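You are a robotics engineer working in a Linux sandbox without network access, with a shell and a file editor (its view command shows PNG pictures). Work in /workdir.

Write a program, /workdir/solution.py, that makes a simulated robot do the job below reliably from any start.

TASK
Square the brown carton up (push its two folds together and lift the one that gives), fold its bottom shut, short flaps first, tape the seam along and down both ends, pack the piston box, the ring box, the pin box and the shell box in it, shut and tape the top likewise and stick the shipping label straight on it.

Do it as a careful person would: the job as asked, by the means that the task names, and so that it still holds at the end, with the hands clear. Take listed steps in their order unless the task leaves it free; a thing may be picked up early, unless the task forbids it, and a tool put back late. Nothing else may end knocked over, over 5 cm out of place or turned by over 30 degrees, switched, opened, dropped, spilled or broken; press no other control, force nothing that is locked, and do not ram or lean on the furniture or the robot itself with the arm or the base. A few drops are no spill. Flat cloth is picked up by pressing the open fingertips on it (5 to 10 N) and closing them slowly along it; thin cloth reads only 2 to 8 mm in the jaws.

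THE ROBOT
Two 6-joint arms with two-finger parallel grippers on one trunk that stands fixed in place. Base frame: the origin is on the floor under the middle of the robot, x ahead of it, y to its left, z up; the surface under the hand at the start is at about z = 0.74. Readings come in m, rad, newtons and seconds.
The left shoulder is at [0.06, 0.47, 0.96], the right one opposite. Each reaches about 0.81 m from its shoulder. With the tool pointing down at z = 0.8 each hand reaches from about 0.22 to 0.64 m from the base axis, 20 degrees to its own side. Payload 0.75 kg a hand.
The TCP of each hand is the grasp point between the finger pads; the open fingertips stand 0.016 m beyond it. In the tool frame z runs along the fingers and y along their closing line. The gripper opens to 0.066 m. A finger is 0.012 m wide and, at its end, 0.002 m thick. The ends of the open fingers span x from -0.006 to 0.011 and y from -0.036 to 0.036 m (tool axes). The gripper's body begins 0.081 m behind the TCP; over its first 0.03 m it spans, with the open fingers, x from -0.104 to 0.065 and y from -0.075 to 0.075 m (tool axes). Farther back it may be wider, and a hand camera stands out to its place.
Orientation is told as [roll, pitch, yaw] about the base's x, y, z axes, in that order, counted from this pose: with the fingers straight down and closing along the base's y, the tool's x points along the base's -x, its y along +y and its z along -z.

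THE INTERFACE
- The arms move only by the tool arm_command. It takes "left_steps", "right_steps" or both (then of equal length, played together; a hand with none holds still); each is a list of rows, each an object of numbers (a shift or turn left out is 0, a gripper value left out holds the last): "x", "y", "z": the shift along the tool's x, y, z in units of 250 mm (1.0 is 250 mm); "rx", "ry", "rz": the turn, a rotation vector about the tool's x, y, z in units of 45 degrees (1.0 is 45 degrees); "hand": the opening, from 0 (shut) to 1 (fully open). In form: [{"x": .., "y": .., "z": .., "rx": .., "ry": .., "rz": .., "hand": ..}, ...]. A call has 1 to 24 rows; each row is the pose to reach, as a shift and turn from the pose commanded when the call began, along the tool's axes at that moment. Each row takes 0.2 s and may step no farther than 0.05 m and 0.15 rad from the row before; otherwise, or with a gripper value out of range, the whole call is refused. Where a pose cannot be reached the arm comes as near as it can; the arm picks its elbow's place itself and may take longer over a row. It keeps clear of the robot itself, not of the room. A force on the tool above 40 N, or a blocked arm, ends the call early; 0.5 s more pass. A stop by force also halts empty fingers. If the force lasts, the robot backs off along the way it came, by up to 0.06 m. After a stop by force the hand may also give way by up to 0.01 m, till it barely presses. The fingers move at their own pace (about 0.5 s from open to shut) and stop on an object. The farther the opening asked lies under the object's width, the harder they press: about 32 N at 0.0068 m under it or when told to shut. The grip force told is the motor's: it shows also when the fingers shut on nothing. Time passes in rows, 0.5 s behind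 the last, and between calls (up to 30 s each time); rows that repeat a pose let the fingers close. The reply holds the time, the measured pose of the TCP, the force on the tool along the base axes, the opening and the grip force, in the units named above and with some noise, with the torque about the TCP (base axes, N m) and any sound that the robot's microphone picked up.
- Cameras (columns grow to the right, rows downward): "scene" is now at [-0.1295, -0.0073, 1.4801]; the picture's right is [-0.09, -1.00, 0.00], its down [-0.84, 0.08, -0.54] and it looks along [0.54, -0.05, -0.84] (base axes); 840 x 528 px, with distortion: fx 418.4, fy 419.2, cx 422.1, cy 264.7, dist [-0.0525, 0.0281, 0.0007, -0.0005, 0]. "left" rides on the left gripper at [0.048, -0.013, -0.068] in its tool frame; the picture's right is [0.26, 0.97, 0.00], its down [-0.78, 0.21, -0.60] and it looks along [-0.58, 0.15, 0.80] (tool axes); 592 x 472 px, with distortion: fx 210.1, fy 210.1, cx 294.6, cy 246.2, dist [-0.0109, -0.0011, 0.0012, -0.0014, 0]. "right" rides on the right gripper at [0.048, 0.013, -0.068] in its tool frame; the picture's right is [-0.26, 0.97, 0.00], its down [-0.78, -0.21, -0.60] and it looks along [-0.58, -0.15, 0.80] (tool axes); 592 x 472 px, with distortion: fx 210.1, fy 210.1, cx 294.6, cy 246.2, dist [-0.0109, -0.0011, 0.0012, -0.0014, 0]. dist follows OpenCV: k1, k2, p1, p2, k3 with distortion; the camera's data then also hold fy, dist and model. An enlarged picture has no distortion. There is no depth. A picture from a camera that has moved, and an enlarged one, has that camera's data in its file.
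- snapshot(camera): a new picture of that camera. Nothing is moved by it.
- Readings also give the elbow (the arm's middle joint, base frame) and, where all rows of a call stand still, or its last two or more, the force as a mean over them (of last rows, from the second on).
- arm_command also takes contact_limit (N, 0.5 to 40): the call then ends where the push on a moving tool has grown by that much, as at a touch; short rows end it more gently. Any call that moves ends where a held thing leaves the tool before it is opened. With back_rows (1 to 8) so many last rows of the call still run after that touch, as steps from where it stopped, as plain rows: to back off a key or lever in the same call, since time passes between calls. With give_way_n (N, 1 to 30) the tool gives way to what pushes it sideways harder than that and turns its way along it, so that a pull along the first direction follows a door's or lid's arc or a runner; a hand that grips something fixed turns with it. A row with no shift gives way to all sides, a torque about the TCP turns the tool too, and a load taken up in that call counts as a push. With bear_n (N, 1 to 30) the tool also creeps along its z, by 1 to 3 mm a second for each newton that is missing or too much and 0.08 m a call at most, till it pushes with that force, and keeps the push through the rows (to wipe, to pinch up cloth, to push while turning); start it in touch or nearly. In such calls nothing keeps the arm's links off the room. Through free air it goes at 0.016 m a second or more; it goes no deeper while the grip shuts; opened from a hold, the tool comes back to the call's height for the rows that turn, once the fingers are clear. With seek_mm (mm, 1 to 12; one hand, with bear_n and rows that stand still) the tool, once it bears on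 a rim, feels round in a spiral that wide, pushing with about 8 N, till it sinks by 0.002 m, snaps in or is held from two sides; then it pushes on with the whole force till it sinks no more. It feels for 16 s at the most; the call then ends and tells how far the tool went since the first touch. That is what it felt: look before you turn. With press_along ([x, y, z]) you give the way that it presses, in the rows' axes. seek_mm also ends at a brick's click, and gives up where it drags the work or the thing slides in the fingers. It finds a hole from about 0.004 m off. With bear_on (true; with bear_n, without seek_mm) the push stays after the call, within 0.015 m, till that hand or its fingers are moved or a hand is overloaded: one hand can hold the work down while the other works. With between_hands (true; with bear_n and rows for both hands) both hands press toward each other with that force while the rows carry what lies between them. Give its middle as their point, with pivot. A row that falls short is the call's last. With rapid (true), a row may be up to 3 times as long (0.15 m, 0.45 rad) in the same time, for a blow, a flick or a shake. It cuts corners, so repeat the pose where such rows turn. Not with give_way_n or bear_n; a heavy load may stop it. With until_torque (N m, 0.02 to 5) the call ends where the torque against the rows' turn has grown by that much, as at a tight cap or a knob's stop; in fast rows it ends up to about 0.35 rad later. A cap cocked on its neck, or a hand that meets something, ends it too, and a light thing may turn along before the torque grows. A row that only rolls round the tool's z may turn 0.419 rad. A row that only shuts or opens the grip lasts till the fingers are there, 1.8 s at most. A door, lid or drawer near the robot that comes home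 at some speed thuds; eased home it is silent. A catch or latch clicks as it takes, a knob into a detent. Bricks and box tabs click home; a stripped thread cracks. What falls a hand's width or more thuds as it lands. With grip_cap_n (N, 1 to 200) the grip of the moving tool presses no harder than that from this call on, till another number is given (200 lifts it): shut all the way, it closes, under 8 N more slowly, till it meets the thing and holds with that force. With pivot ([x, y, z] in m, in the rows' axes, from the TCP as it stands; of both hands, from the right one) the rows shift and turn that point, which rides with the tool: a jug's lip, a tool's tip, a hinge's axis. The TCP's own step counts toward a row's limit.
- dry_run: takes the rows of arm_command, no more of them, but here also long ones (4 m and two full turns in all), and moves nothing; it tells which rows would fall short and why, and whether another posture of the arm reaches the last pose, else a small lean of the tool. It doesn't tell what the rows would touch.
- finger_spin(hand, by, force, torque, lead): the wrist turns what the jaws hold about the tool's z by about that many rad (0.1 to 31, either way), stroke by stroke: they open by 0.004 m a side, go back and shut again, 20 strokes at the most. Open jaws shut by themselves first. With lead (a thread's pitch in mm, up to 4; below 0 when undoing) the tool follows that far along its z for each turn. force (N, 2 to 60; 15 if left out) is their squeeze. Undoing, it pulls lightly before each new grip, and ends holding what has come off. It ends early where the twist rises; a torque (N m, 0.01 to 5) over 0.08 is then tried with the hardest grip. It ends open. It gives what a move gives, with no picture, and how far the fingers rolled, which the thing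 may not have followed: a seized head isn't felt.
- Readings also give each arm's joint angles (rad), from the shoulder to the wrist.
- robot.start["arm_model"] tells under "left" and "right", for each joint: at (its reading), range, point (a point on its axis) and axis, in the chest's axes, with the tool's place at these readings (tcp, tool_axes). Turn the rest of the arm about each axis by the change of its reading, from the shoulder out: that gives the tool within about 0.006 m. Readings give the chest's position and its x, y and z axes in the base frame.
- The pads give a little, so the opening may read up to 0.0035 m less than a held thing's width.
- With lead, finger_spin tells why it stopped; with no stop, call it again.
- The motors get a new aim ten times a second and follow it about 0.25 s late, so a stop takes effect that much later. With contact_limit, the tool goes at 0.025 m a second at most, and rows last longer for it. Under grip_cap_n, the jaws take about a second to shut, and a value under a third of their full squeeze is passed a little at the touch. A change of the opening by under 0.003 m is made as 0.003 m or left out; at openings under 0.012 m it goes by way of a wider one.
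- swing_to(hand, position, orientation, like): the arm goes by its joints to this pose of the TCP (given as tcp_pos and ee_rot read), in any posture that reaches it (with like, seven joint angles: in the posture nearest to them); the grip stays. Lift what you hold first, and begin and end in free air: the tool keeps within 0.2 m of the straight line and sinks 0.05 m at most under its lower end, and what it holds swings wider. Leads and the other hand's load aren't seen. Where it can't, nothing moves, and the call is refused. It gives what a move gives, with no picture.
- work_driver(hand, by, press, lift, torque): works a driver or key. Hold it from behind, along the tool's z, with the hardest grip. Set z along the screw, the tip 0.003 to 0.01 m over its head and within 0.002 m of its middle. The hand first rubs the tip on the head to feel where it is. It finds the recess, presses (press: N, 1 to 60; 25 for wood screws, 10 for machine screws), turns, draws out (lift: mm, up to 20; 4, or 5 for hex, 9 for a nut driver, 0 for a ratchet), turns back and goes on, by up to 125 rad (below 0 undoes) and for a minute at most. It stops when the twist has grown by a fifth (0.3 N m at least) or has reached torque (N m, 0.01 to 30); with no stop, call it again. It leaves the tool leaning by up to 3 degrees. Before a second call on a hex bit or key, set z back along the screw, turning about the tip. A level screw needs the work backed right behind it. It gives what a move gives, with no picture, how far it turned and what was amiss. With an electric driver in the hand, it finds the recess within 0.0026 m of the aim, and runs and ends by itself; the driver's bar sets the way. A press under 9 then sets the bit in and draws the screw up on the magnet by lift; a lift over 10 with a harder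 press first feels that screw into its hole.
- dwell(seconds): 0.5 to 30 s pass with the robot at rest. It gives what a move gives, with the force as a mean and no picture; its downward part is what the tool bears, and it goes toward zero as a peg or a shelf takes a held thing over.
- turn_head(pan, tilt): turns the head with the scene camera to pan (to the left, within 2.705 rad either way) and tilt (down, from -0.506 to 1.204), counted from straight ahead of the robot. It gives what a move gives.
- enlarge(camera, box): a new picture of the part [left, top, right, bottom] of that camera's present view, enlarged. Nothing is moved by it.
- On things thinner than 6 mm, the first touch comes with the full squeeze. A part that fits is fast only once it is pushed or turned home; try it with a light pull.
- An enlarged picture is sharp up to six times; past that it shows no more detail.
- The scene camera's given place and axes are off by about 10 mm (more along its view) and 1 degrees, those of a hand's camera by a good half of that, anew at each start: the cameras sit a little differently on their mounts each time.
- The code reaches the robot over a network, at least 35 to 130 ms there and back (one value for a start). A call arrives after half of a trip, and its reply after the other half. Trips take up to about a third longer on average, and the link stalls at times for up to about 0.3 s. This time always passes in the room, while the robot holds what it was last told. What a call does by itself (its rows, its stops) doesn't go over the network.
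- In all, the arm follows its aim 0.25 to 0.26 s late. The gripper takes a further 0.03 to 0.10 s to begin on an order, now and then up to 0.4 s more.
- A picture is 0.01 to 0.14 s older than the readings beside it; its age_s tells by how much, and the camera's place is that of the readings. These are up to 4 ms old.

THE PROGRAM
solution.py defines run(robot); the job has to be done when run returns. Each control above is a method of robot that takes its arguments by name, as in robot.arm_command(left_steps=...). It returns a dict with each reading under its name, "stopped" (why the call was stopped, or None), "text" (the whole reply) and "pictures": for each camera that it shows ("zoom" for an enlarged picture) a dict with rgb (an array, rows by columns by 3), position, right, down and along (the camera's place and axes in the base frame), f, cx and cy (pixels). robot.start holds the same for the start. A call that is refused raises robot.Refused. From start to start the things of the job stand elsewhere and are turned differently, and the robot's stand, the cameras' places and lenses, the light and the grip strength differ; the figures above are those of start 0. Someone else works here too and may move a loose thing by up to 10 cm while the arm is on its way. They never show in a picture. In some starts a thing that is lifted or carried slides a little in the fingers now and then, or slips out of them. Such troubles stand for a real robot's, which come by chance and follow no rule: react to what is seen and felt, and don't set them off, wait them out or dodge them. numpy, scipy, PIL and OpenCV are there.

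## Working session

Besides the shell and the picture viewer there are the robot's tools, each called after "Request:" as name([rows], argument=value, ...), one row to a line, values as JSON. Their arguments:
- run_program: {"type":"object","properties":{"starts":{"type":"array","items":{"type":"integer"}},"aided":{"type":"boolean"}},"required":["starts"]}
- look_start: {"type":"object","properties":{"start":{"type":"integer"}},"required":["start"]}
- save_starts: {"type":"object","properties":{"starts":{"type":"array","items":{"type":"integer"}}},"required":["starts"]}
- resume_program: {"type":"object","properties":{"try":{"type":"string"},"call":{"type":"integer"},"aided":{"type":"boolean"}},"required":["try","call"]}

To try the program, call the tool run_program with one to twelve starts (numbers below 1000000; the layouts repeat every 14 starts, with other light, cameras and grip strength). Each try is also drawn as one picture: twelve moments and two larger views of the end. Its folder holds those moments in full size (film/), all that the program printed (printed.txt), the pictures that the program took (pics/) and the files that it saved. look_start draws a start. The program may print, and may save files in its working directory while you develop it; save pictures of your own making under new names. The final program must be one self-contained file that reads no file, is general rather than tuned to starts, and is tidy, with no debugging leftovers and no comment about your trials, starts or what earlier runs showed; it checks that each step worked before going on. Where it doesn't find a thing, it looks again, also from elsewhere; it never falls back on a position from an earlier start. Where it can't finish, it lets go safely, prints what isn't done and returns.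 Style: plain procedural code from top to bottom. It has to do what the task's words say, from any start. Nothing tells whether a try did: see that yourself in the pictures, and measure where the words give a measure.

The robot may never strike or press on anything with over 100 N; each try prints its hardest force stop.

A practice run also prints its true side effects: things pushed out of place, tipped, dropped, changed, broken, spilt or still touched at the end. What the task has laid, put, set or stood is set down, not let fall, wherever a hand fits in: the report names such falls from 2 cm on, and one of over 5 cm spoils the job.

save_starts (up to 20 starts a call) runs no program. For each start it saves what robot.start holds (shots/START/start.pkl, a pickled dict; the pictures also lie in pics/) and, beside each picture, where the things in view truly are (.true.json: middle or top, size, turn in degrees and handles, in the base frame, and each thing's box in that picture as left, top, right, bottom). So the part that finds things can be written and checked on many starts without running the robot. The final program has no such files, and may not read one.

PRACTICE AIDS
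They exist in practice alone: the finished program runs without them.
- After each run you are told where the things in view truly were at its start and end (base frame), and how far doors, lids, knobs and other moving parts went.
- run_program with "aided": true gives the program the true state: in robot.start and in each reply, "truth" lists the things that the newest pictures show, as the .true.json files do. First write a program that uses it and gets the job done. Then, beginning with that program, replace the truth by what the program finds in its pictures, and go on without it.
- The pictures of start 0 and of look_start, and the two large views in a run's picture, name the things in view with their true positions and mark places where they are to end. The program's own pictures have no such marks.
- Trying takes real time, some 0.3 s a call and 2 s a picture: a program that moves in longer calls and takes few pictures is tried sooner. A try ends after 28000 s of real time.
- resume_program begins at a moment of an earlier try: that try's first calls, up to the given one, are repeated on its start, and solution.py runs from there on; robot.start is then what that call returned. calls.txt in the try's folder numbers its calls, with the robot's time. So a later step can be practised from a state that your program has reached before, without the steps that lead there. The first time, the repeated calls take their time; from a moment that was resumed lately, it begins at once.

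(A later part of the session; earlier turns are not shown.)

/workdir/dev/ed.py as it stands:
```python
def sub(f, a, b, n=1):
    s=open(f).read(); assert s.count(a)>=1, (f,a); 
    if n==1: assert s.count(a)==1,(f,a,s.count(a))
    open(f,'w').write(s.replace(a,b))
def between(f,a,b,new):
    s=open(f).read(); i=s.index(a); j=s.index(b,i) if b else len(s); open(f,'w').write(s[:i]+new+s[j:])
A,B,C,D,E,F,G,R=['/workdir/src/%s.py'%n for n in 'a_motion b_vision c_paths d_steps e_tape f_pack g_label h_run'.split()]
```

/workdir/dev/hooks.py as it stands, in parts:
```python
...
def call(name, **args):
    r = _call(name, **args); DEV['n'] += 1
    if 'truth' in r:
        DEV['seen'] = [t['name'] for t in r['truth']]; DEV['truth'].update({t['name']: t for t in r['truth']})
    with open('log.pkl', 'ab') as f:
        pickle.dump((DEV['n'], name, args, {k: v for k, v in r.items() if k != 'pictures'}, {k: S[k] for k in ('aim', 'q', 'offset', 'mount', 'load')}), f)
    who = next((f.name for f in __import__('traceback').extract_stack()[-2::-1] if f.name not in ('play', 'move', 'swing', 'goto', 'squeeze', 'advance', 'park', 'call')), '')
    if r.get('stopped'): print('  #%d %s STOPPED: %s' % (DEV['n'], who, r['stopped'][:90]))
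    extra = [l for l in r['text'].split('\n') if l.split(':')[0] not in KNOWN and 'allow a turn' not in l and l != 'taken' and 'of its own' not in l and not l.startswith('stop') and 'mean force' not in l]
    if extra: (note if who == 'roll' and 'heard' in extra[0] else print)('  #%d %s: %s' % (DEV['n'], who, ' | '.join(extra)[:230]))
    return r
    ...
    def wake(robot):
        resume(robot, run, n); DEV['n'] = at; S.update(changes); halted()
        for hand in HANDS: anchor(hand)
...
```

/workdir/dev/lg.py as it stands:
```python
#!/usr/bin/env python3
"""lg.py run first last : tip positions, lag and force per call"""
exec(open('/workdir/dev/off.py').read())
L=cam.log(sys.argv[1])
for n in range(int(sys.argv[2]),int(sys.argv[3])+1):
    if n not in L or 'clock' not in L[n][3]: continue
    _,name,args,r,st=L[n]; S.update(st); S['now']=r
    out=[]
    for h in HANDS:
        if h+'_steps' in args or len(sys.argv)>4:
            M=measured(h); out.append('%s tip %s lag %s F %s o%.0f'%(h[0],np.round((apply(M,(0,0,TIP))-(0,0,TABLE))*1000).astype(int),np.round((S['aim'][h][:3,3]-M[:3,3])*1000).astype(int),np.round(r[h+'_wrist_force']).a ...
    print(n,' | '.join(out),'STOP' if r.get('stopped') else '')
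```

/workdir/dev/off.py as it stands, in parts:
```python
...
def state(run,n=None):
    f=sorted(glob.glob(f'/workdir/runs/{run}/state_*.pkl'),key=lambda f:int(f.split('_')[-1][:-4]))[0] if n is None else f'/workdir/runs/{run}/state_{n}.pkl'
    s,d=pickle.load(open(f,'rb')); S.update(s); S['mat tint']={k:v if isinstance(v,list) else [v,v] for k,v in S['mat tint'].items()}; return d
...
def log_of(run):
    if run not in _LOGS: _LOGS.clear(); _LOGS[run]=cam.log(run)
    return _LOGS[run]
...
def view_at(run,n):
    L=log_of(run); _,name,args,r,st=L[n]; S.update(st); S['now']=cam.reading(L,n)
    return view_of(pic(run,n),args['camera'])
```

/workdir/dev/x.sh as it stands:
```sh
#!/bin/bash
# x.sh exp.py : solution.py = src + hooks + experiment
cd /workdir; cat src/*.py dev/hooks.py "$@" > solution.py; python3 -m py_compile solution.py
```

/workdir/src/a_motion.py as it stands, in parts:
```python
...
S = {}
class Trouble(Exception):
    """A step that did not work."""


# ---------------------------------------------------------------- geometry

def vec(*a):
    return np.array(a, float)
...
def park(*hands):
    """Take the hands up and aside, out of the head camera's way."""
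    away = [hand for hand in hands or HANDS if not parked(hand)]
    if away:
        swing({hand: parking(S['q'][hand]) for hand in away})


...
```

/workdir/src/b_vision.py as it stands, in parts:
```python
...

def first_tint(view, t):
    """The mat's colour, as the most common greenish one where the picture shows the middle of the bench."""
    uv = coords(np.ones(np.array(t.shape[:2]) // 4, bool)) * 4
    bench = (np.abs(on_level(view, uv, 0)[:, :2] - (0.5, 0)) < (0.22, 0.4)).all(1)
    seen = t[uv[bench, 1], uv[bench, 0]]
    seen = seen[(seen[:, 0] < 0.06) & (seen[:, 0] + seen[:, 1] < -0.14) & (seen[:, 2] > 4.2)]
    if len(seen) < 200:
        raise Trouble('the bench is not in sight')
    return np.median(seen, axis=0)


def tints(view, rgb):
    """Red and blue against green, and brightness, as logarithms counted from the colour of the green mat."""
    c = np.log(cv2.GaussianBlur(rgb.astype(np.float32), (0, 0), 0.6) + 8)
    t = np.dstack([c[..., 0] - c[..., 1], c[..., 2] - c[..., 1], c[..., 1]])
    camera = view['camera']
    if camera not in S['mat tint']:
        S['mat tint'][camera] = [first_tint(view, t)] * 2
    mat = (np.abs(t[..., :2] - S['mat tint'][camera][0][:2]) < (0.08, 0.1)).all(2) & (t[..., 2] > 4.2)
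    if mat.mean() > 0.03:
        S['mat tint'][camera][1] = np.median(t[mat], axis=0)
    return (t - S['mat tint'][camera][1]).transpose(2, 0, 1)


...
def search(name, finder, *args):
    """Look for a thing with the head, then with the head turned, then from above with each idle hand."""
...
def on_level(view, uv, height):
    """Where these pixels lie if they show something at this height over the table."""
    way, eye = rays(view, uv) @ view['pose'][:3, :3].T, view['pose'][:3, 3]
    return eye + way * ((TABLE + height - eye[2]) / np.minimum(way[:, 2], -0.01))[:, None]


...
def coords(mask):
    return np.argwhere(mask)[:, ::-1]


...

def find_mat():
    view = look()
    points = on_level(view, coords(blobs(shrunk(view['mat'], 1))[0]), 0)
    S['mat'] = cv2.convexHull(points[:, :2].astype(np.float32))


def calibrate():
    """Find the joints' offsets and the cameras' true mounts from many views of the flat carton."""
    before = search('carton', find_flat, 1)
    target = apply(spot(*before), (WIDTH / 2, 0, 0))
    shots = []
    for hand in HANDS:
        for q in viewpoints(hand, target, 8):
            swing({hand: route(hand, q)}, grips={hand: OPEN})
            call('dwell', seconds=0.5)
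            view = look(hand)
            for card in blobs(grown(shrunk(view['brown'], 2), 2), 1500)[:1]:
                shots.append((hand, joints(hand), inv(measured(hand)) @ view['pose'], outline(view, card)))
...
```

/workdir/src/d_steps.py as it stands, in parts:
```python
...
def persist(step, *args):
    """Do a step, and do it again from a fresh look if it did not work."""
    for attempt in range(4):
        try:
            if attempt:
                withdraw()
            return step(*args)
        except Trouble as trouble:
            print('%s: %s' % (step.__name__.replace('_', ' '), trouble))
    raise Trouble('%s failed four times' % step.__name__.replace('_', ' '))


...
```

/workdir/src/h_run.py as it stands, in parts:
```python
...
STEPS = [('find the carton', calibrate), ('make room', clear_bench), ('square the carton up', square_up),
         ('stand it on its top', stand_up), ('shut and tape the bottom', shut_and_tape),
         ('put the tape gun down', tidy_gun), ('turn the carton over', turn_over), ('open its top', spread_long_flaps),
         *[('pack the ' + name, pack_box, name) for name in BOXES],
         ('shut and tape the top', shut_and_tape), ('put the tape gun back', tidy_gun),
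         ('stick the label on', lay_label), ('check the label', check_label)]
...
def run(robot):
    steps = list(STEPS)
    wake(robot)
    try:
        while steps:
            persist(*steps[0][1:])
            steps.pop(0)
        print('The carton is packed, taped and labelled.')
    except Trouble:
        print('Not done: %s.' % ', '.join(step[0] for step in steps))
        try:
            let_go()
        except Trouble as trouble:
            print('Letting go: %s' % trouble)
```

View /workdir/m1.png

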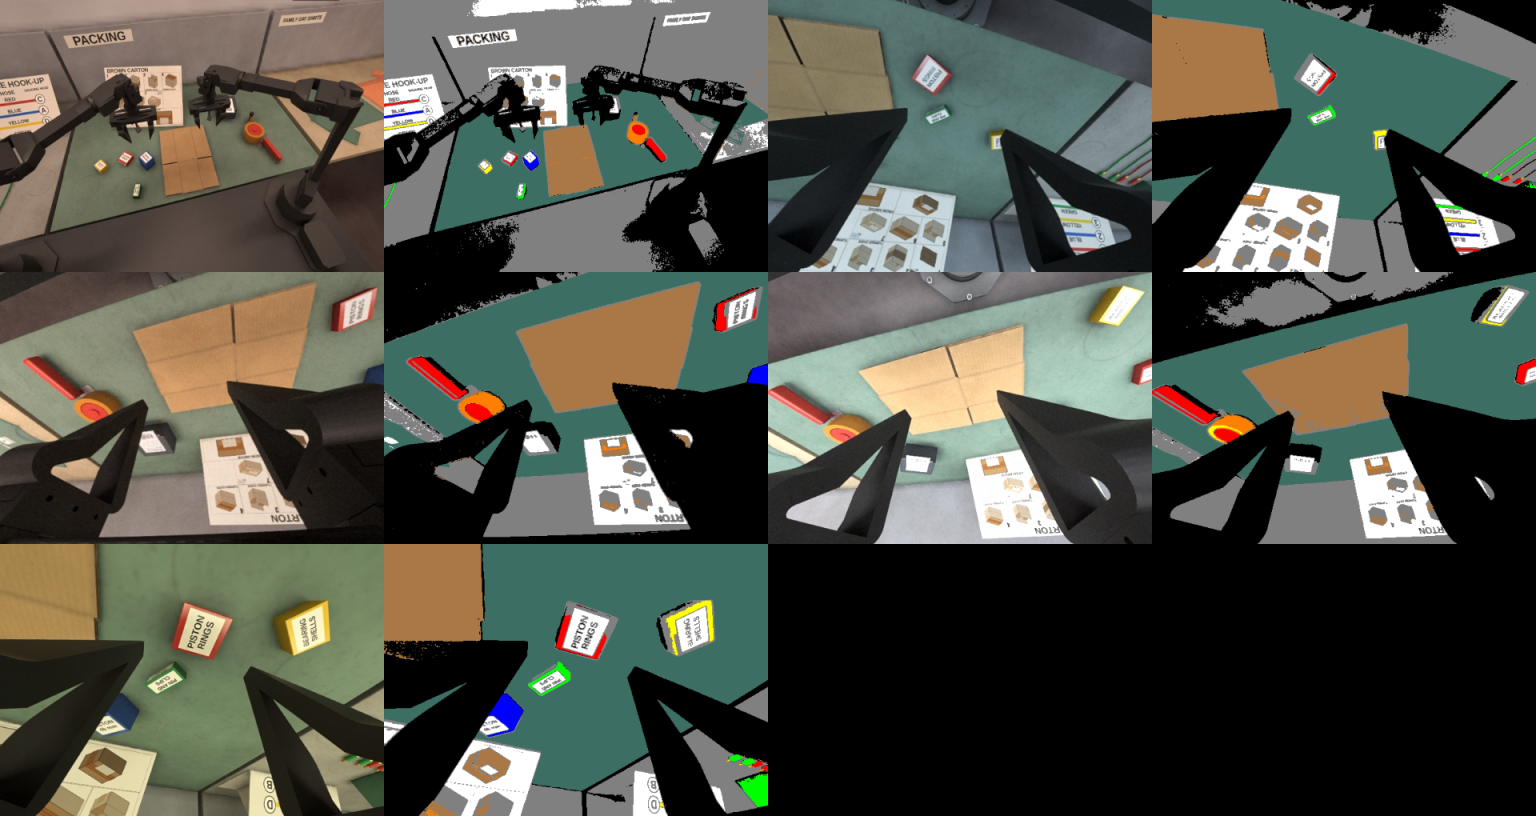

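```bash
cd /workdir && cat > /tmp/p.py <<'EOF'
exec(open('/workdir/dev/ed.py').read())
between(B,"def first_tint(view, t):","def tints(view, rgb):",'''def first_tint(view, t):
    """The mat's colour, as the least red of the common ones where the picture shows the middle of the bench."""
    uv = coords(t[::4, ::4, 2] > 4.2) * 4
    uv = uv[(np.abs(on_level(view, uv, 0)[:, :2] - (0.5, 0)) < (0.22, 0.4)).all(1)]
    if len(uv) < 500:
        raise Trouble('the bench is not in sight')
    seen = t[uv[:, 1], uv[:, 0]]
    return np.median(seen[np.abs(seen[:, 0] - np.percentile(seen[:, 0], 10)) < 0.08], axis=0)


''')
sub(R,"""    steps = list(STEPS)
    wake(robot)
    try:
""","""    steps = list(STEPS)
    try:
        wake(robot)
""")
sub(B,"""    park()
    find_mat()
""","""    park()
""")
sub(B,"""    before = search('carton', find_flat, 1)
    target""","""    find_mat()
    before = search('carton', find_flat, 1)
    target""")
sub(A,'''    """A step that did not work."""
''','''    """A step that did not work."""


# A picture that shows something unforeseen can also make the arithmetic on it fail.
MISHAPS = (Trouble, ArithmeticError, LookupError, TypeError, ValueError, cv2.error)
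''')
sub(D,"""        except Trouble as trouble:
            print('%s: %s' % (step""","""        except MISHAPS as trouble:
            print('%s: %s' % (step""")
sub(R,"""        except Trouble as trouble:
            print('Letting""","""        except MISHAPS as trouble:
            print('Letting""")
EOF
python /tmp/p.py; cat >> dev/hooks.py <<'EOF'
_print2 = print
def print(*a):
    e = sys.exc_info()[1]
    if e is not None and not isinstance(e, Trouble): _print2('BUG', ''.join(__import__('traceback').format_exception(e)[-3:])[-500:])
    _print2(*a)
EOF
cat > dev/t1.py <<'EOF'
exec(open('/workdir/dev/off.py').read())
worst=[]
for run in [r for r in sorted(os.listdir('/workdir/runs')) if r[:3] in ('063','064','065')]:
    state(run); L=log_of(run); got={}
    for n in sorted(L):
        if n>70: break
        if L[n][1]=='snapshot':
            S['mat tint']={}; c=L[n][2]['camera']
            try: view_at(run,n)
            except Trouble: print(run,n,'no bench'); continue
            got.setdefault(c,[]).append(S['mat tint'][c][0])
    for c,g in got.items():
        g=np.array(g); worst.append((np.abs(g-np.median(g,0))[:,:2].max(),run,c))
print(sorted(worst)[-5:])
EOF
python dev/t1.py; grep -n -A3 "grip missed the pin" runs/065_start55/notes.txt | cut -c1-150; python dev/lg.py 065_start55 388 398;  python dev/lg.py 065_start43 694 697; python dev/handboxes.py 065_start55 | cut -c1-600
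```

```text
[(np.float32(0.016058683), '064_start22', 'right'), (np.float32(0.016181827), '064_start17', 'right'), (np.float32(0.016278744), '064_start36', 'right'), (np.float32(0.016682625), '063_start19', 'right'), (np.float32(0.017080784), '065_start55', 'right')]
29:pack box: the grip missed the pin box
30-MARK 428 pack_box shell box t=802
31-    piston box [  1 -40  30] yaw 89 tilt 0 
32-    ring box [39 43 17] yaw -89 tilt 0 
389 l tip [410 360 238] lag [ 0  0 -4] F [0 0 1] o66 
390 l tip [410 360 114] lag [ 0 -1 -4] F [ 1 -1  2] o66 
392 l tip [412 362  59] lag [ 0 -2 -4] F [ 2 -1  1] o66 
394 l tip [431 374  55] lag [1 0 0] F [-6  1  2] o66 
395 l tip [433 374  12] lag [-1  0 -2] F [1 0 1] o66 
396 l tip [433 374  10] lag [-2  0 -2] F [ 2 -1  2] o66 
397 l tip [432 374   8] lag [0 0 0] F [ 2 -1  2] o0 
398 l tip [431 374   8] lag [0 0 0] F [ 2 -1  2] o66 
696 r tip [ 573 -226  510] lag [ -24  -70 -329] F [0 0 0] o28 
697 r tip [ 572 -223  531] lag [ 1 -3 -1] F [-4  0 -1] o28 
065_start55 she 0,1/-1 | she 0,1/-1 | rin -1,1/-0 | rin -0,1/0 | pis -0,-0/-0 | pis -0,-0/0 | rin -0,1/-0 | rin -0,1/-0 | pin -3,-1/-1 | pin -2,-2/0 | pin -0,-0/-0 | pin -0,-1/-1 | pin 0,-1/-1 | she 1,0/0 | she 1,1/-0
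15 [-0.254  0.139 -0.246  0.     0.   ] [0.922 0.962 0.41  0.    0.   ] [-2.613 -1.844 -0.953  0.     0.   ] [1.001 1.315 0.428 0.    0.   ]
```

```bash
cd /workdir && cat > dev/t1.py <<'EOF'
exec(open('/workdir/dev/off.py').read())
run='065_start43'; state(run); L=log_of(run)
for n in range(690,704):
    _,nm,args,r,st=L[n]
    if 'clock' in r and ('right_steps' in args or args.get('hand')=='right'): print(n,nm,len(args.get('right_steps',[])),'want',st['q']['right'],'read',np.delete(r['right_joint angles'],2))
EOF
python dev/t1.py; grep -l "met something on its way" runs/0[56]*/notes.txt
```

```text
690 arm_command 4 want [ 0.678  0.329  1.782  0.497  0.799 -1.202] read [ 0.668  0.332  1.782  0.522  0.777 -1.182]
691 arm_command 10 want [ 0.35  -0.35   1.6    0.497  0.799 -1.202] read [ 0.34  -0.349  1.593  0.518  0.789 -1.183]
696 arm_command 24 want [ 0.537  0.381  1.64   2.46  -0.915 -0.144] read [ 0.422 -0.026  1.613  1.257  0.009 -0.559]
697 arm_command 2 want [ 0.433 -0.024  1.545  0.329  0.081  0.33 ] read [ 0.419 -0.024  1.546  0.672  0.065  0.042]
698 arm_command 6 want [ 0.35  -0.35   1.6    0.329  0.081  0.33 ] read [ 0.33  -0.342  1.587  0.483  0.075  0.22 ]
699 swing_to 0 want [ 0.35  -0.35   1.6    0.329  0.081  0.33 ] read [ 0.332 -0.349  1.597  0.447  0.073  0.251]
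runs/056_start0/notes.txt
runs/065_start43/notes.txt
```

```bash
cd /workdir
sed -i "s/if r.get('stopped'): print('  #%d %s STOPPED/if r.get('stopped'): (note if who == 'fold_short_flaps' and 'held thing' in r['stopped'] else print)('  #%d %s STOPPED/" dev/hooks.py; dev/x.sh dev/e0.py; python -c "import ast;ast.parse(open('/workdir/solution.py').read())"
```

```text
(no output)
```

Request:
run_program(starts=[53,48,1013,1044,1052,1009,1059,1021,1057], aided=true)

```text
start 53: the program ran to its end; ended at 1050 s after 573 calls; force stops 0; side effects: none; picture: runs/069_start53/film.png
truly, at the start (base frame, m): brown carton middle [0.443, 0.142, 0.742], turned -83.0 degrees; piston box middle [0.636, 0.3, 0.766], turned 138.0 degrees; brown carton inside top [0.399, 0.137, 0.818], turned -83.0 degrees; ring box middle [0.442, 0.37, 0.75], turned -173.0 degrees; pin box middle [0.528, 0.357, 0.752], turned -30.0 degrees; shell box middle [0.387, 0.474, 0.754], turned -123.0 degrees; shipping label middle [0.686, -0.21, 0.815], turned -91.0 degrees; brown carton back bottom flap middle [0.374, -0.018, 0.751], turned to 0.0 degrees (shut 90.0, open 0.0); brown carton back wall middle [0.462, -0.007, 0.751], turned to 178.0 degrees (shut 90.0, open 0.0); brown carton front bottom flap middle [0.355, 0.131, 0.742], turned to 0.0 degrees (shut 90.0, open 0.0); brown carton left bottom flap middle [0.355, 0.161, 0.748], turned to 0.0 degrees (shut 90.0, open 0.0); brown carton left wall middle [0.44, 0.172, 0.748], turned to 2.0 degrees (shut 90.0, open 0.0); brown carton back top flap middle [0.55, 0.004, 0.751], turned to 0.0 degrees (shut 90.0, open 0.0); brown carton front top flap middle [0.531, 0.153, 0.742], turned to 0.0 degrees (shut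 90.0, open 0.0); brown carton left top flap middle [0.524, 0.182, 0.748], turned to 0.0 degrees (shut 90.0, open 0.0); red tape gun middle [0.479, -0.336, 0.769], turned 10.0 degrees
truly, at the end (base frame, m): brown carton middle [0.456, 0.015, 0.792], turned -94.0 degrees; brown carton inside top [0.379, 0.02, 0.748], turned -94.0 degrees; shipping label middle [0.414, 0.012, 0.845], turned -3.0 degrees
truly, parts that move: brown carton back bottom flap turns from 90 (shut) to 0 (open) degrees: 0 at the start, 0 to 90.4 on the way, 90 at the end; brown carton back wall turns from 90 (shut) to 0 (open) degrees: 178 at the start, 45 to 178 on the way, 92.5 at the end; brown carton front bottom flap turns from 90 (shut) to 0 (open) degrees: 0 at the start, 0 to 90.6 on the way, 90.1 at the end; brown carton left bottom flap turns from 90 (shut) to 0 (open) degrees: 0 at the start, 0 to 162.4 on the way, 89.7 at the end; brown carton left wall turns from 90 (shut) to 0 (open) degrees: 2 at the start, 2 to 135 on the way, 87.5 at the end; brown carton back top flap turns from 90 (shut) to 0 (open) degrees: 0 at the start, -124.5 to 90.5 on the way, 90.1 at the end; brown carton front top flap turns from 90 (shut) to 0 (open) degrees: 0 at the start, -110.9 to 90.4 on the way, 90.4 at the end; brown carton left top flap turns from 90 (shut) to 0 (open) degrees: 0 at the start, 0 to 164 on the way, 94.5 at the end
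   #309 pick_box STOPPED: stopped in row 5 (left hand): the held thing left the tool; the commanded pose is now the 
#309 pack box: the arms were stopped: stopped in row 5 (left hand): the held thing left the tool; the commanded pose is now the measured one
#310 pack box: the piston box slipped out
#573 The carton is packed, taped and labelled.

start 48: the program ran to its end; ended at 1097 s after 589 calls; force stops 0; side effects: none; picture: runs/069_start48/film.png
truly, at the start (base frame, m): piston box middle [0.56, 0.275, 0.766], turned -33.0 degrees; brown carton inside top [0.37, 0.035, 0.818], turned -90.0 degrees; ring box middle [0.335, 0.339, 0.75], turned -177.0 degrees; pin box middle [0.611, 0.187, 0.752], turned -18.0 degrees; shell box middle [0.448, 0.37, 0.754], turned -120.0 degrees; shipping label middle [0.615, -0.31, 0.815], turned -90.0 degrees; brown carton back bottom flap middle [0.326, -0.115, 0.751], turned to 0.0 degrees (shut 90.0, open 0.0); brown carton back wall middle [0.415, -0.115, 0.751], turned to 178.0 degrees (shut 90.0, open 0.0); brown carton front bottom flap middle [0.326, 0.035, 0.742], turned to 0.0 degrees (shut 90.0, open 0.0); brown carton back top flap middle [0.504, -0.115, 0.751], turned to 0.0 degrees (shut 90.0, open 0.0); brown carton left bottom flap middle [0.33, 0.065, 0.748], turned to 0.0 degrees (shut 90.0, open 0.0); brown carton left wall middle [0.415, 0.065, 0.748], turned to 2.0 degrees (shut 90.0, open 0.0); brown carton front top flap middle [0.504, 0.035, 0.742], turned to 0.0 degrees (shut 90.0, open 0.0); brown carton left top flap middle [0.5, 0.065, 0.748], turned to 0.0 degrees (shut 90.0, open 0.0); red tape gun middle [0.429, -0.436, 0.769], turned 10.0 degrees; label feeder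 middle [0.641, -0.31, 0.777], turned -90.0 degrees
truly, at the end (base frame, m): brown carton middle [0.455, 0.018, 0.792], turned -93.0 degrees; brown carton inside top [0.378, 0.021, 0.748], turned -93.0 degrees; shipping label middle [0.344, 0.019, 0.845], turned -3.0 degrees
truly, parts that move: brown carton back bottom flap turns from 90 (shut) to 0 (open) degrees: 0 at the start, 0 to 90.5 on the way, 90 at the end; brown carton back wall turns from 90 (shut) to 0 (open) degrees: 178 at the start, 45 to 178 on the way, 92.5 at the end; brown carton front bottom flap turns from 90 (shut) to 0 (open) degrees: 0 at the start, 0 to 90.6 on the way, 90.1 at the end; brown carton back top flap turns from 90 (shut) to 0 (open) degrees: 0 at the start, -127.2 to 90.5 on the way, 90.3 at the end; brown carton left bottom flap turns from 90 (shut) to 0 (open) degrees: 0 at the start, 0 to 161.6 on the way, 89.7 at the end; brown carton left wall turns from 90 (shut) to 0 (open) degrees: 2 at the start, 2 to 135 on the way, 87.5 at the end; brown carton front top flap turns from 90 (shut) to 0 (open) degrees: 0 at the start, -113 to 90.5 on the way, 90.4 at the end; brown carton left top flap turns from 90 (shut) to 0 (open) degrees: 0 at the start, 0 to 164.3 on the way, 95 at the end
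#589 The carton is packed, taped and labelled.

start 1013: the program ran to its end; ended at 1161 s after 630 calls; force stops 0; side effects: none; picture: runs/069_start1013/film.png
truly, at the start (base frame, m): brown carton middle [0.355, -0.126, 0.742], turned -3.0 degrees; piston box middle [0.435, 0.07, 0.766], turned 34.0 degrees; brown carton inside top [0.353, -0.17, 0.818], turned -3.0 degrees; ring box middle [0.483, 0.176, 0.75], turned -130.0 degrees; pin box middle [0.305, 0.125, 0.752], turned 166.0 degrees; shell box middle [0.463, 0.295, 0.754], turned -140.0 degrees; shipping label middle [0.649, -0.425, 0.815], turned -104.0 degrees; brown carton left bottom flap middle [0.321, -0.209, 0.748], turned to 0.0 degrees (shut 90.0, open 0.0); brown carton front bottom flap middle [0.351, -0.215, 0.742], turned to 0.0 degrees (shut 90.0, open 0.0); brown carton left wall middle [0.325, -0.125, 0.748], turned to 2.0 degrees (shut 90.0, open 0.0); brown carton left top flap middle [0.329, -0.04, 0.748], turned to 0.0 degrees (shut 90.0, open 0.0); brown carton back bottom flap middle [0.501, -0.222, 0.751], turned to 0.0 degrees (shut 90.0, open 0.0); brown carton front top flap middle [0.359, -0.037, 0.742], turned to 0.0 degrees (shut 90.0, open 0.0); brown carton back wall middle [0.505, -0.133, 0.751], turned to 178.0 degrees (shut 90.0, open 0.0); brown carton back top flap middle [0.509, -0.044, 0.751], turned to 0.0 degrees (shut 90.0, open 0.0); red tape gun middle [0.429, -0.536, 0.769], turned 10.0 degrees
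truly, at the end (base frame, m): brown carton middle [0.445, 0.016, 0.792], turned -93.0 degrees; brown carton inside top [0.368, 0.02, 0.748], turned -93.0 degrees; shipping label middle [0.401, 0.014, 0.845], turned -2.0 degrees
truly, parts that move: brown carton left bottom flap turns from 90 (shut) to 0 (open) degrees: 0 at the start, 0 to 163.7 on the way, 89.7 at the end; brown carton front bottom flap turns from 90 (shut) to 0 (open) degrees: 0 at the start, 0 to 90.5 on the way, 90.1 at the end; brown carton left wall turns from 90 (shut) to 0 (open) degrees: 2 at the start, 2 to 135 on the way, 87.4 at the end; brown carton left top flap turns from 90 (shut) to 0 (open) degrees: 0 at the start, 0 to 164.3 on the way, 94.7 at the end; brown carton back bottom flap turns from 90 (shut) to 0 (open) degrees: 0 at the start, 0 to 90.4 on the way, 90 at the end; brown carton front top flap turns from 90 (shut) to 0 (open) degrees: 0 at the start, -110.2 to 90.5 on the way, 90.4 at the end; brown carton back wall turns from 90 (shut) to 0 (open) degrees: 178 at the start, 45 to 178 on the way, 92.6 at the end; brown carton back top flap turns from 90 (shut) to 0 (open) degrees: 0 at the start, -126.6 to 90.5 on the way, 90 at the end
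#630 The carton is packed, taped and labelled.

start 1044: the program ran to its end; ended at 1181 s after 656 calls; force stops 0; side effects: none; picture: runs/069_start1044/film.png
truly, at the start (base frame, m): brown carton middle [0.416, -0.106, 0.742], turned -83.0 degrees; piston box middle [0.634, -0.082, 0.766], turned 2.0 degrees; brown carton inside top [0.372, -0.111, 0.818], turned -83.0 degrees; ring box middle [0.333, 0.078, 0.75], turned -26.0 degrees; pin box middle [0.419, 0.105, 0.752], turned -49.0 degrees; shell box middle [0.456, 0.272, 0.754], turned 23.0 degrees; shipping label middle [0.611, -0.372, 0.815], turned -108.0 degrees; brown carton back wall middle [0.435, -0.255, 0.751], turned to 178.0 degrees (shut 90.0, open 0.0); brown carton back top flap middle [0.523, -0.243, 0.751], turned to 0.0 degrees (shut 90.0, open 0.0); brown carton back bottom flap middle [0.346, -0.266, 0.751], turned to 0.0 degrees (shut 90.0, open 0.0); label feeder middle [0.636, -0.379, 0.777], turned -108.0 degrees; brown carton left bottom flap middle [0.328, -0.087, 0.748], turned to 0.0 degrees (shut 90.0, open 0.0); brown carton front top flap middle [0.504, -0.095, 0.742], turned to 0.0 degrees (shut 90.0, open 0.0); brown carton left wall middle [0.412, -0.076, 0.748], turned to 2.0 degrees (shut 90.0, open 0.0); brown carton front bottom flap middle [0.328, -0.117, 0.742], turned to 0.0 degrees (shut 90.0, open 0.0); brown carton left top flap middle [0.496, -0.065, 0.748], turned to 0.0 degrees (shut 90.0, open 0.0)
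truly, at the end (base frame, m): brown carton middle [0.457, 0.021, 0.792], turned -91.0 degrees; brown carton inside top [0.38, 0.023, 0.748], turned -91.0 degrees; shipping label middle [0.411, 0.018, 0.845], turned -1.0 degrees
truly, parts that move: brown carton back wall turns from 90 (shut) to 0 (open) degrees: 178 at the start, 45 to 178 on the way, 92 at the end; brown carton back top flap turns from 90 (shut) to 0 (open) degrees: 0 at the start, -127.1 to 90.5 on the way, 90.1 at the end; brown carton back bottom flap turns from 90 (shut) to 0 (open) degrees: 0 at the start, 0 to 90.5 on the way, 90 at the end; brown carton left bottom flap turns from 90 (shut) to 0 (open) degrees: 0 at the start, 0 to 162.4 on the way, 89.7 at the end; brown carton front top flap turns from 90 (shut) to 0 (open) degrees: 0 at the start, -112.4 to 90.5 on the way, 90.5 at the end; brown carton left wall turns from 90 (shut) to 0 (open) degrees: 2 at the start, 2 to 135 on the way, 88 at the end; brown carton front bottom flap turns from 90 (shut) to 0 (open) degrees: 0 at the start, 0 to 90.6 on the way, 90.1 at the end; brown carton left top flap turns from 90 (shut) to 0 (open) degrees: 0 at the start, 0 to 164.1 on the way, 95.9 at the end
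#482 pack box: the shell box is no longer where it was
#656 The carton is packed, taped and labelled.

start 1052: the program ran to its end; ended at 1139 s after 625 calls; force stops 0; side effects: none; picture: runs/069_start1052/film.png
truly, at the start (base frame, m): piston box middle [0.586, 0.145, 0.766], turned -40.0 degrees; brown carton inside top [0.407, -0.061, 0.818], turned -87.0 degrees; ring box middle [0.474, 0.329, 0.75], turned 111.0 degrees; pin box middle [0.656, 0.251, 0.752], turned -97.0 degrees; shell box middle [0.321, 0.18, 0.754], turned 159.0 degrees; shipping label middle [0.696, -0.315, 0.815], turned -117.0 degrees; brown carton left bottom flap middle [0.365, -0.034, 0.748], turned to 0.0 degrees (shut 90.0, open 0.0); brown carton front bottom flap middle [0.363, -0.064, 0.742], turned to 0.0 degrees (shut 90.0, open 0.0); brown carton back bottom flap middle [0.372, -0.214, 0.751], turned to 0.0 degrees (shut 90.0, open 0.0); brown carton left wall middle [0.45, -0.029, 0.748], turned to 2.0 degrees (shut 90.0, open 0.0); brown carton back wall middle [0.461, -0.208, 0.751], turned to 178.0 degrees (shut 90.0, open 0.0); brown carton left top flap middle [0.535, -0.024, 0.748], turned to 0.0 degrees (shut 90.0, open 0.0); brown carton front top flap middle [0.54, -0.053, 0.742], turned to 0.0 degrees (shut 90.0, open 0.0); brown carton back top flap middle [0.549, -0.203, 0.751], turned to 0.0 degrees (shut 90.0, open 0.0)
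truly, at the end (base frame, m): brown carton middle [0.459, 0.009, 0.792], turned -93.0 degrees; brown carton inside top [0.383, 0.012, 0.748], turned -93.0 degrees; shipping label middle [0.415, 0.01, 0.845], turned -2.0 degrees
truly, parts that move: brown carton left bottom flap turns from 90 (shut) to 0 (open) degrees: 0 at the start, 0 to 163.4 on the way, 89.7 at the end; brown carton front bottom flap turns from 90 (shut) to 0 (open) degrees: 0 at the start, 0 to 90.7 on the way, 90.1 at the end; brown carton back bottom flap turns from 90 (shut) to 0 (open) degrees: 0 at the start, 0 to 90.6 on the way, 90 at the end; brown carton left wall turns from 90 (shut) to 0 (open) degrees: 2 at the start, 2 to 135 on the way, 88.4 at the end; brown carton back wall turns from 90 (shut) to 0 (open) degrees: 178 at the start, 45 to 178 on the way, 91.6 at the end; brown carton left top flap turns from 90 (shut) to 0 (open) degrees: 0 at the start, 0 to 162.5 on the way, 94.3 at the end; brown carton front top flap turns from 90 (shut) to 0 (open) degrees: 0 at the start, -116.2 to 90.6 on the way, 90.5 at the end; brown carton back top flap turns from 90 (shut) to 0 (open) degrees: 0 at the start, -125.8 to 90.7 on the way, 90.2 at the end
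#335 spread long flaps: the right arm cannot reach
#625 The carton is packed, taped and labelled.

start 1009: the program ran to its end; ended at 1208 s after 688 calls; force stops 1, the hardest at 42 N; side effects: none; picture: runs/069_start1009/film.png
truly, at the start (base frame, m): brown carton middle [0.426, -0.011, 0.742], turned -74.0 degrees; piston box middle [0.615, -0.059, 0.766], turned -16.0 degrees; brown carton inside top [0.383, -0.023, 0.818], turned -74.0 degrees; ring box middle [0.446, 0.21, 0.75], turned -98.0 degrees; pin box middle [0.313, 0.311, 0.752], turned -36.0 degrees; shell box middle [0.534, 0.199, 0.754], turned 159.0 degrees; shipping label middle [0.625, -0.335, 0.815], turned -85.0 degrees; brown carton back bottom flap middle [0.381, -0.179, 0.751], turned to 0.0 degrees (shut 90.0, open 0.0); brown carton front bottom flap middle [0.341, -0.035, 0.742], turned to 0.0 degrees (shut 90.0, open 0.0); brown carton left bottom flap middle [0.336, -0.005, 0.748], turned to 0.0 degrees (shut 90.0, open 0.0); brown carton back wall middle [0.467, -0.155, 0.751], turned to 178.0 degrees (shut 90.0, open 0.0); brown carton left wall middle [0.418, 0.018, 0.748], turned to 2.0 degrees (shut 90.0, open 0.0); brown carton left top flap middle [0.5, 0.041, 0.748], turned to 0.0 degrees (shut 90.0, open 0.0); brown carton back top flap middle [0.552, -0.131, 0.751], turned to 0.0 degrees (shut 90.0, open 0.0); brown carton front top flap middle [0.512, 0.013, 0.742], turned to 0.0 degrees (shut 90.0, open 0.0); red tape gun middle [0.429, -0.436, 0.769], turned 10.0 degrees
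truly, at the end (base frame, m): brown carton middle [0.459, 0.017, 0.792], turned -92.0 degrees; brown carton inside top [0.383, 0.02, 0.748], turned -92.0 degrees; shipping label middle [0.349, 0.018, 0.845], turned -1.0 degrees
truly, parts that move: brown carton back bottom flap turns from 90 (shut) to 0 (open) degrees: 0 at the start, 0 to 90.7 on the way, 90 at the end; brown carton front bottom flap turns from 90 (shut) to 0 (open) degrees: 0 at the start, 0 to 90.9 on the way, 90.1 at the end; brown carton left bottom flap turns from 90 (shut) to 0 (open) degrees: 0 at the start, 0 to 163.8 on the way, 89.7 at the end; brown carton back wall turns from 90 (shut) to 0 (open) degrees: 178 at the start, 45 to 178 on the way, 91.3 at the end; brown carton left wall turns from 90 (shut) to 0 (open) degrees: 2 at the start, 2 to 135 on the way, 88.7 at the end; brown carton left top flap turns from 90 (shut) to 0 (open) degrees: 0 at the start, 0 to 164 on the way, 95.3 at the end; brown carton back top flap turns from 90 (shut) to 0 (open) degrees: 0 at the start, -126.4 to 90.6 on the way, 90.4 at the end; brown carton front top flap turns from 90 (shut) to 0 (open) degrees: 0 at the start, -114.4 to 90.6 on the way, 90.5 at the end
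   #154 put_box STOPPED: stopped in row 5 (left hand): the force on the tool changed by as much as was asked; the c
   #203 pick_box STOPPED: stopped in row 5 (left hand): the held thing left the tool; the commanded pose is now the 
#203 shift box: the arms were stopped: stopped in row 5 (left hand): the held thing left the tool; the commanded pose is now the measured one
#204 shift box: the piston box slipped out
   #482 settle STOPPED: stopped in row 1 (left hand): the force on the tool passed its limit at 42 N (the readings
#485 pack box: the grip missed the pin box
#688 The carton is packed, taped and labelled.

start 1059: the program ran to its end; ended at 1073 s after 606 calls; force stops 0; side effects: none; picture: runs/069_start1059/film.png
truly, at the start (base frame, m): brown carton middle [0.449, 0.121, 0.742], turned -97.0 degrees; piston box middle [0.631, 0.143, 0.766], turned -26.0 degrees; brown carton inside top [0.405, 0.127, 0.818], turned -97.0 degrees; ring box middle [0.291, 0.351, 0.75], turned -172.0 degrees; pin box middle [0.399, 0.382, 0.752], turned -68.0 degrees; shell box middle [0.415, 0.283, 0.754], turned 156.0 degrees; shipping label middle [0.717, -0.242, 0.815], turned -63.0 degrees; brown carton back bottom flap middle [0.342, -0.017, 0.751], turned to 0.0 degrees (shut 90.0, open 0.0); brown carton back wall middle [0.43, -0.028, 0.751], turned to 178.0 degrees (shut 90.0, open 0.0); brown carton front bottom flap middle [0.361, 0.132, 0.742], turned to 0.0 degrees (shut 90.0, open 0.0); brown carton left bottom flap middle [0.369, 0.162, 0.748], turned to 0.0 degrees (shut 90.0, open 0.0); brown carton back top flap middle [0.518, -0.039, 0.751], turned to 0.0 degrees (shut 90.0, open 0.0); brown carton left wall middle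 [0.453, 0.151, 0.748], turned to 2.0 degrees (shut 90.0, open 0.0); brown carton front top flap middle [0.537, 0.11, 0.742], turned to 0.0 degrees (shut 90.0, open 0.0); brown carton left top flap middle [0.537, 0.14, 0.748], turned to 0.0 degrees (shut 90.0, open 0.0); red tape gun middle [0.429, -0.386, 0.769], turned 10.0 degrees
truly, at the end (base frame, m): brown carton middle [0.449, 0.018, 0.792], turned -92.0 degrees; brown carton inside top [0.372, 0.021, 0.748], turned -92.0 degrees; shipping label middle [0.337, 0.017, 0.845], turned -2.0 degrees
truly, parts that move: brown carton back bottom flap turns from 90 (shut) to 0 (open) degrees: 0 at the start, 0 to 90.5 on the way, 90 at the end; brown carton back wall turns from 90 (shut) to 0 (open) degrees: 178 at the start, 45 to 178 on the way, 92.6 at the end; brown carton front bottom flap turns from 90 (shut) to 0 (open) degrees: 0 at the start, 0 to 90.6 on the way, 90.1 at the end; brown carton left bottom flap turns from 90 (shut) to 0 (open) degrees: 0 at the start, 0 to 165.2 on the way, 89.8 at the end; brown carton back top flap turns from 90 (shut) to 0 (open) degrees: 0 at the start, -127.3 to 90.5 on the way, 90.3 at the end; brown carton left wall turns from 90 (shut) to 0 (open) degrees: 2 at the start, 2 to 135 on the way, 87.4 at the end; brown carton front top flap turns from 90 (shut) to 0 (open) degrees: 0 at the start, -115.3 to 90.4 on the way, 90.3 at the end; brown carton left top flap turns from 90 (shut) to 0 (open) degrees: 0 at the start, 0 to 164.5 on the way, 94.5 at the end
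   #525 hold_seam: heard: rip
#606 The carton is packed, taped and labelled.

start 1021: the program ran to its end; ended at 1092 s after 585 calls; force stops 0; side effects: none; picture: runs/069_start1021/film.png
truly, at the start (base frame, m): brown carton middle [0.415, 0.085, 0.742], turned -90.0 degrees; piston box middle [0.524, 0.394, 0.766], turned -169.0 degrees; brown carton inside top [0.37, 0.085, 0.818], turned -90.0 degrees; ring box middle [0.353, 0.263, 0.75], turned -166.0 degrees; pin box middle [0.599, 0.16, 0.752], turned 53.0 degrees; shell box middle [0.348, 0.37, 0.754], turned -74.0 degrees; shipping label middle [0.615, -0.26, 0.815], turned -90.0 degrees; brown carton back bottom flap middle [0.326, -0.065, 0.751], turned to 0.0 degrees (shut 90.0, open 0.0); brown carton back wall middle [0.415, -0.065, 0.751], turned to 178.0 degrees (shut 90.0, open 0.0); brown carton front bottom flap middle [0.326, 0.085, 0.742], turned to 0.0 degrees (shut 90.0, open 0.0); brown carton left bottom flap middle [0.33, 0.115, 0.748], turned to 0.0 degrees (shut 90.0, open 0.0); brown carton left wall middle [0.415, 0.115, 0.748], turned to 2.0 degrees (shut 90.0, open 0.0); brown carton back top flap middle [0.504, -0.065, 0.751], turned to 0.0 degrees (shut 90.0, open 0.0); brown carton left top flap middle [0.5, 0.115, 0.748], turned to 0.0 degrees (shut 90.0, open 0.0); brown carton front top flap middle [0.504, 0.085, 0.742], turned to 0.0 degrees (shut 90.0, open 0.0)
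truly, at the end (base frame, m): brown carton middle [0.453, 0.017, 0.792], turned -92.0 degrees; brown carton inside top [0.376, 0.019, 0.748], turned -92.0 degrees; shipping label middle [0.409, 0.015, 0.846], turned -1.0 degrees
truly, parts that move: brown carton back bottom flap turns from 90 (shut) to 0 (open) degrees: 0 at the start, 0 to 90.4 on the way, 90 at the end; brown carton back wall turns from 90 (shut) to 0 (open) degrees: 178 at the start, 45 to 178 on the way, 92.6 at the end; brown carton front bottom flap turns from 90 (shut) to 0 (open) degrees: 0 at the start, 0 to 90.6 on the way, 90.1 at the end; brown carton left bottom flap turns from 90 (shut) to 0 (open) degrees: 0 at the start, 0 to 163.7 on the way, 89.7 at the end; brown carton left wall turns from 90 (shut) to 0 (open) degrees: 2 at the start, 2 to 135 on the way, 87.4 at the end; brown carton back top flap turns from 90 (shut) to 0 (open) degrees: 0 at the start, -125.9 to 90.5 on the way, 90.1 at the end; brown carton left top flap turns from 90 (shut) to 0 (open) degrees: 0 at the start, 0 to 163.2 on the way, 94.3 at the end; brown carton front top flap turns from 90 (shut) to 0 (open) degrees: 0 at the start, -115.4 to 90.4 on the way, 90.4 at the end
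#585 The carton is packed, taped and labelled.

start 1057: the program ran to its end; ended at 1066 s after 604 calls; force stops 0; side effects: none; picture: runs/069_start1057/film.png
truly, at the start (base frame, m): brown carton middle [0.416, 0.003, 0.742], turned -96.0 degrees; piston box middle [0.391, 0.206, 0.766], turned 149.0 degrees; brown carton inside top [0.372, 0.008, 0.818], turned -96.0 degrees; ring box middle [0.613, 0.277, 0.75], turned -69.0 degrees; pin box middle [0.354, 0.316, 0.752], turned 163.0 degrees; shell box middle [0.503, 0.163, 0.754], turned -22.0 degrees; shipping label middle [0.714, -0.285, 0.815], turned -88.0 degrees; brown carton back bottom flap middle [0.311, -0.136, 0.751], turned to 0.0 degrees (shut 90.0, open 0.0); brown carton back wall middle [0.399, -0.146, 0.751], turned to 178.0 degrees (shut 90.0, open 0.0); brown carton front bottom flap middle [0.328, 0.013, 0.742], turned to 0.0 degrees (shut 90.0, open 0.0); brown carton left bottom flap middle [0.335, 0.043, 0.748], turned to 0.0 degrees (shut 90.0, open 0.0); brown carton left wall middle [0.42, 0.033, 0.748], turned to 2.0 degrees (shut 90.0, open 0.0); brown carton back top flap middle [0.488, -0.156, 0.751], turned to 0.0 degrees (shut 90.0, open 0.0); brown carton front top flap middle [0.505, -0.007, 0.742], turned to 0.0 degrees (shut 90.0, open 0.0); brown carton left top flap middle [0.504, 0.023, 0.748], turned to 0.0 degrees (shut 90.0, open 0.0); red tape gun middle [0.429, -0.436, 0.769], turned 10.0 degrees
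truly, at the end (base frame, m): brown carton middle [0.455, 0.019, 0.792], turned -92.0 degrees; brown carton inside top [0.378, 0.022, 0.748], turned -92.0 degrees; shipping label middle [0.346, 0.019, 0.845], turned -2.0 degrees
truly, parts that move: brown carton back bottom flap turns from 90 (shut) to 0 (open) degrees: 0 at the start, 0 to 90.5 on the way, 90 at the end; brown carton back wall turns from 90 (shut) to 0 (open) degrees: 178 at the start, 45 to 178 on the way, 92.5 at the end; brown carton front bottom flap turns from 90 (shut) to 0 (open) degrees: 0 at the start, 0 to 90.6 on the way, 90.1 at the end; brown carton left bottom flap turns from 90 (shut) to 0 (open) degrees: 0 at the start, 0 to 164.7 on the way, 89.7 at the end; brown carton left wall turns from 90 (shut) to 0 (open) degrees: 2 at the start, 2 to 135 on the way, 87.5 at the end; brown carton back top flap turns from 90 (shut) to 0 (open) degrees: 0 at the start, -125.7 to 90.5 on the way, 90.2 at the end; brown carton front top flap turns from 90 (shut) to 0 (open) degrees: 0 at the start, -114.6 to 90.5 on the way, 90.3 at the end; brown carton left top flap turns from 90 (shut) to 0 (open) degrees: 0 at the start, 0 to 164.4 on the way, 94.6 at the end
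#604 The carton is packed, taped and labelled.
```

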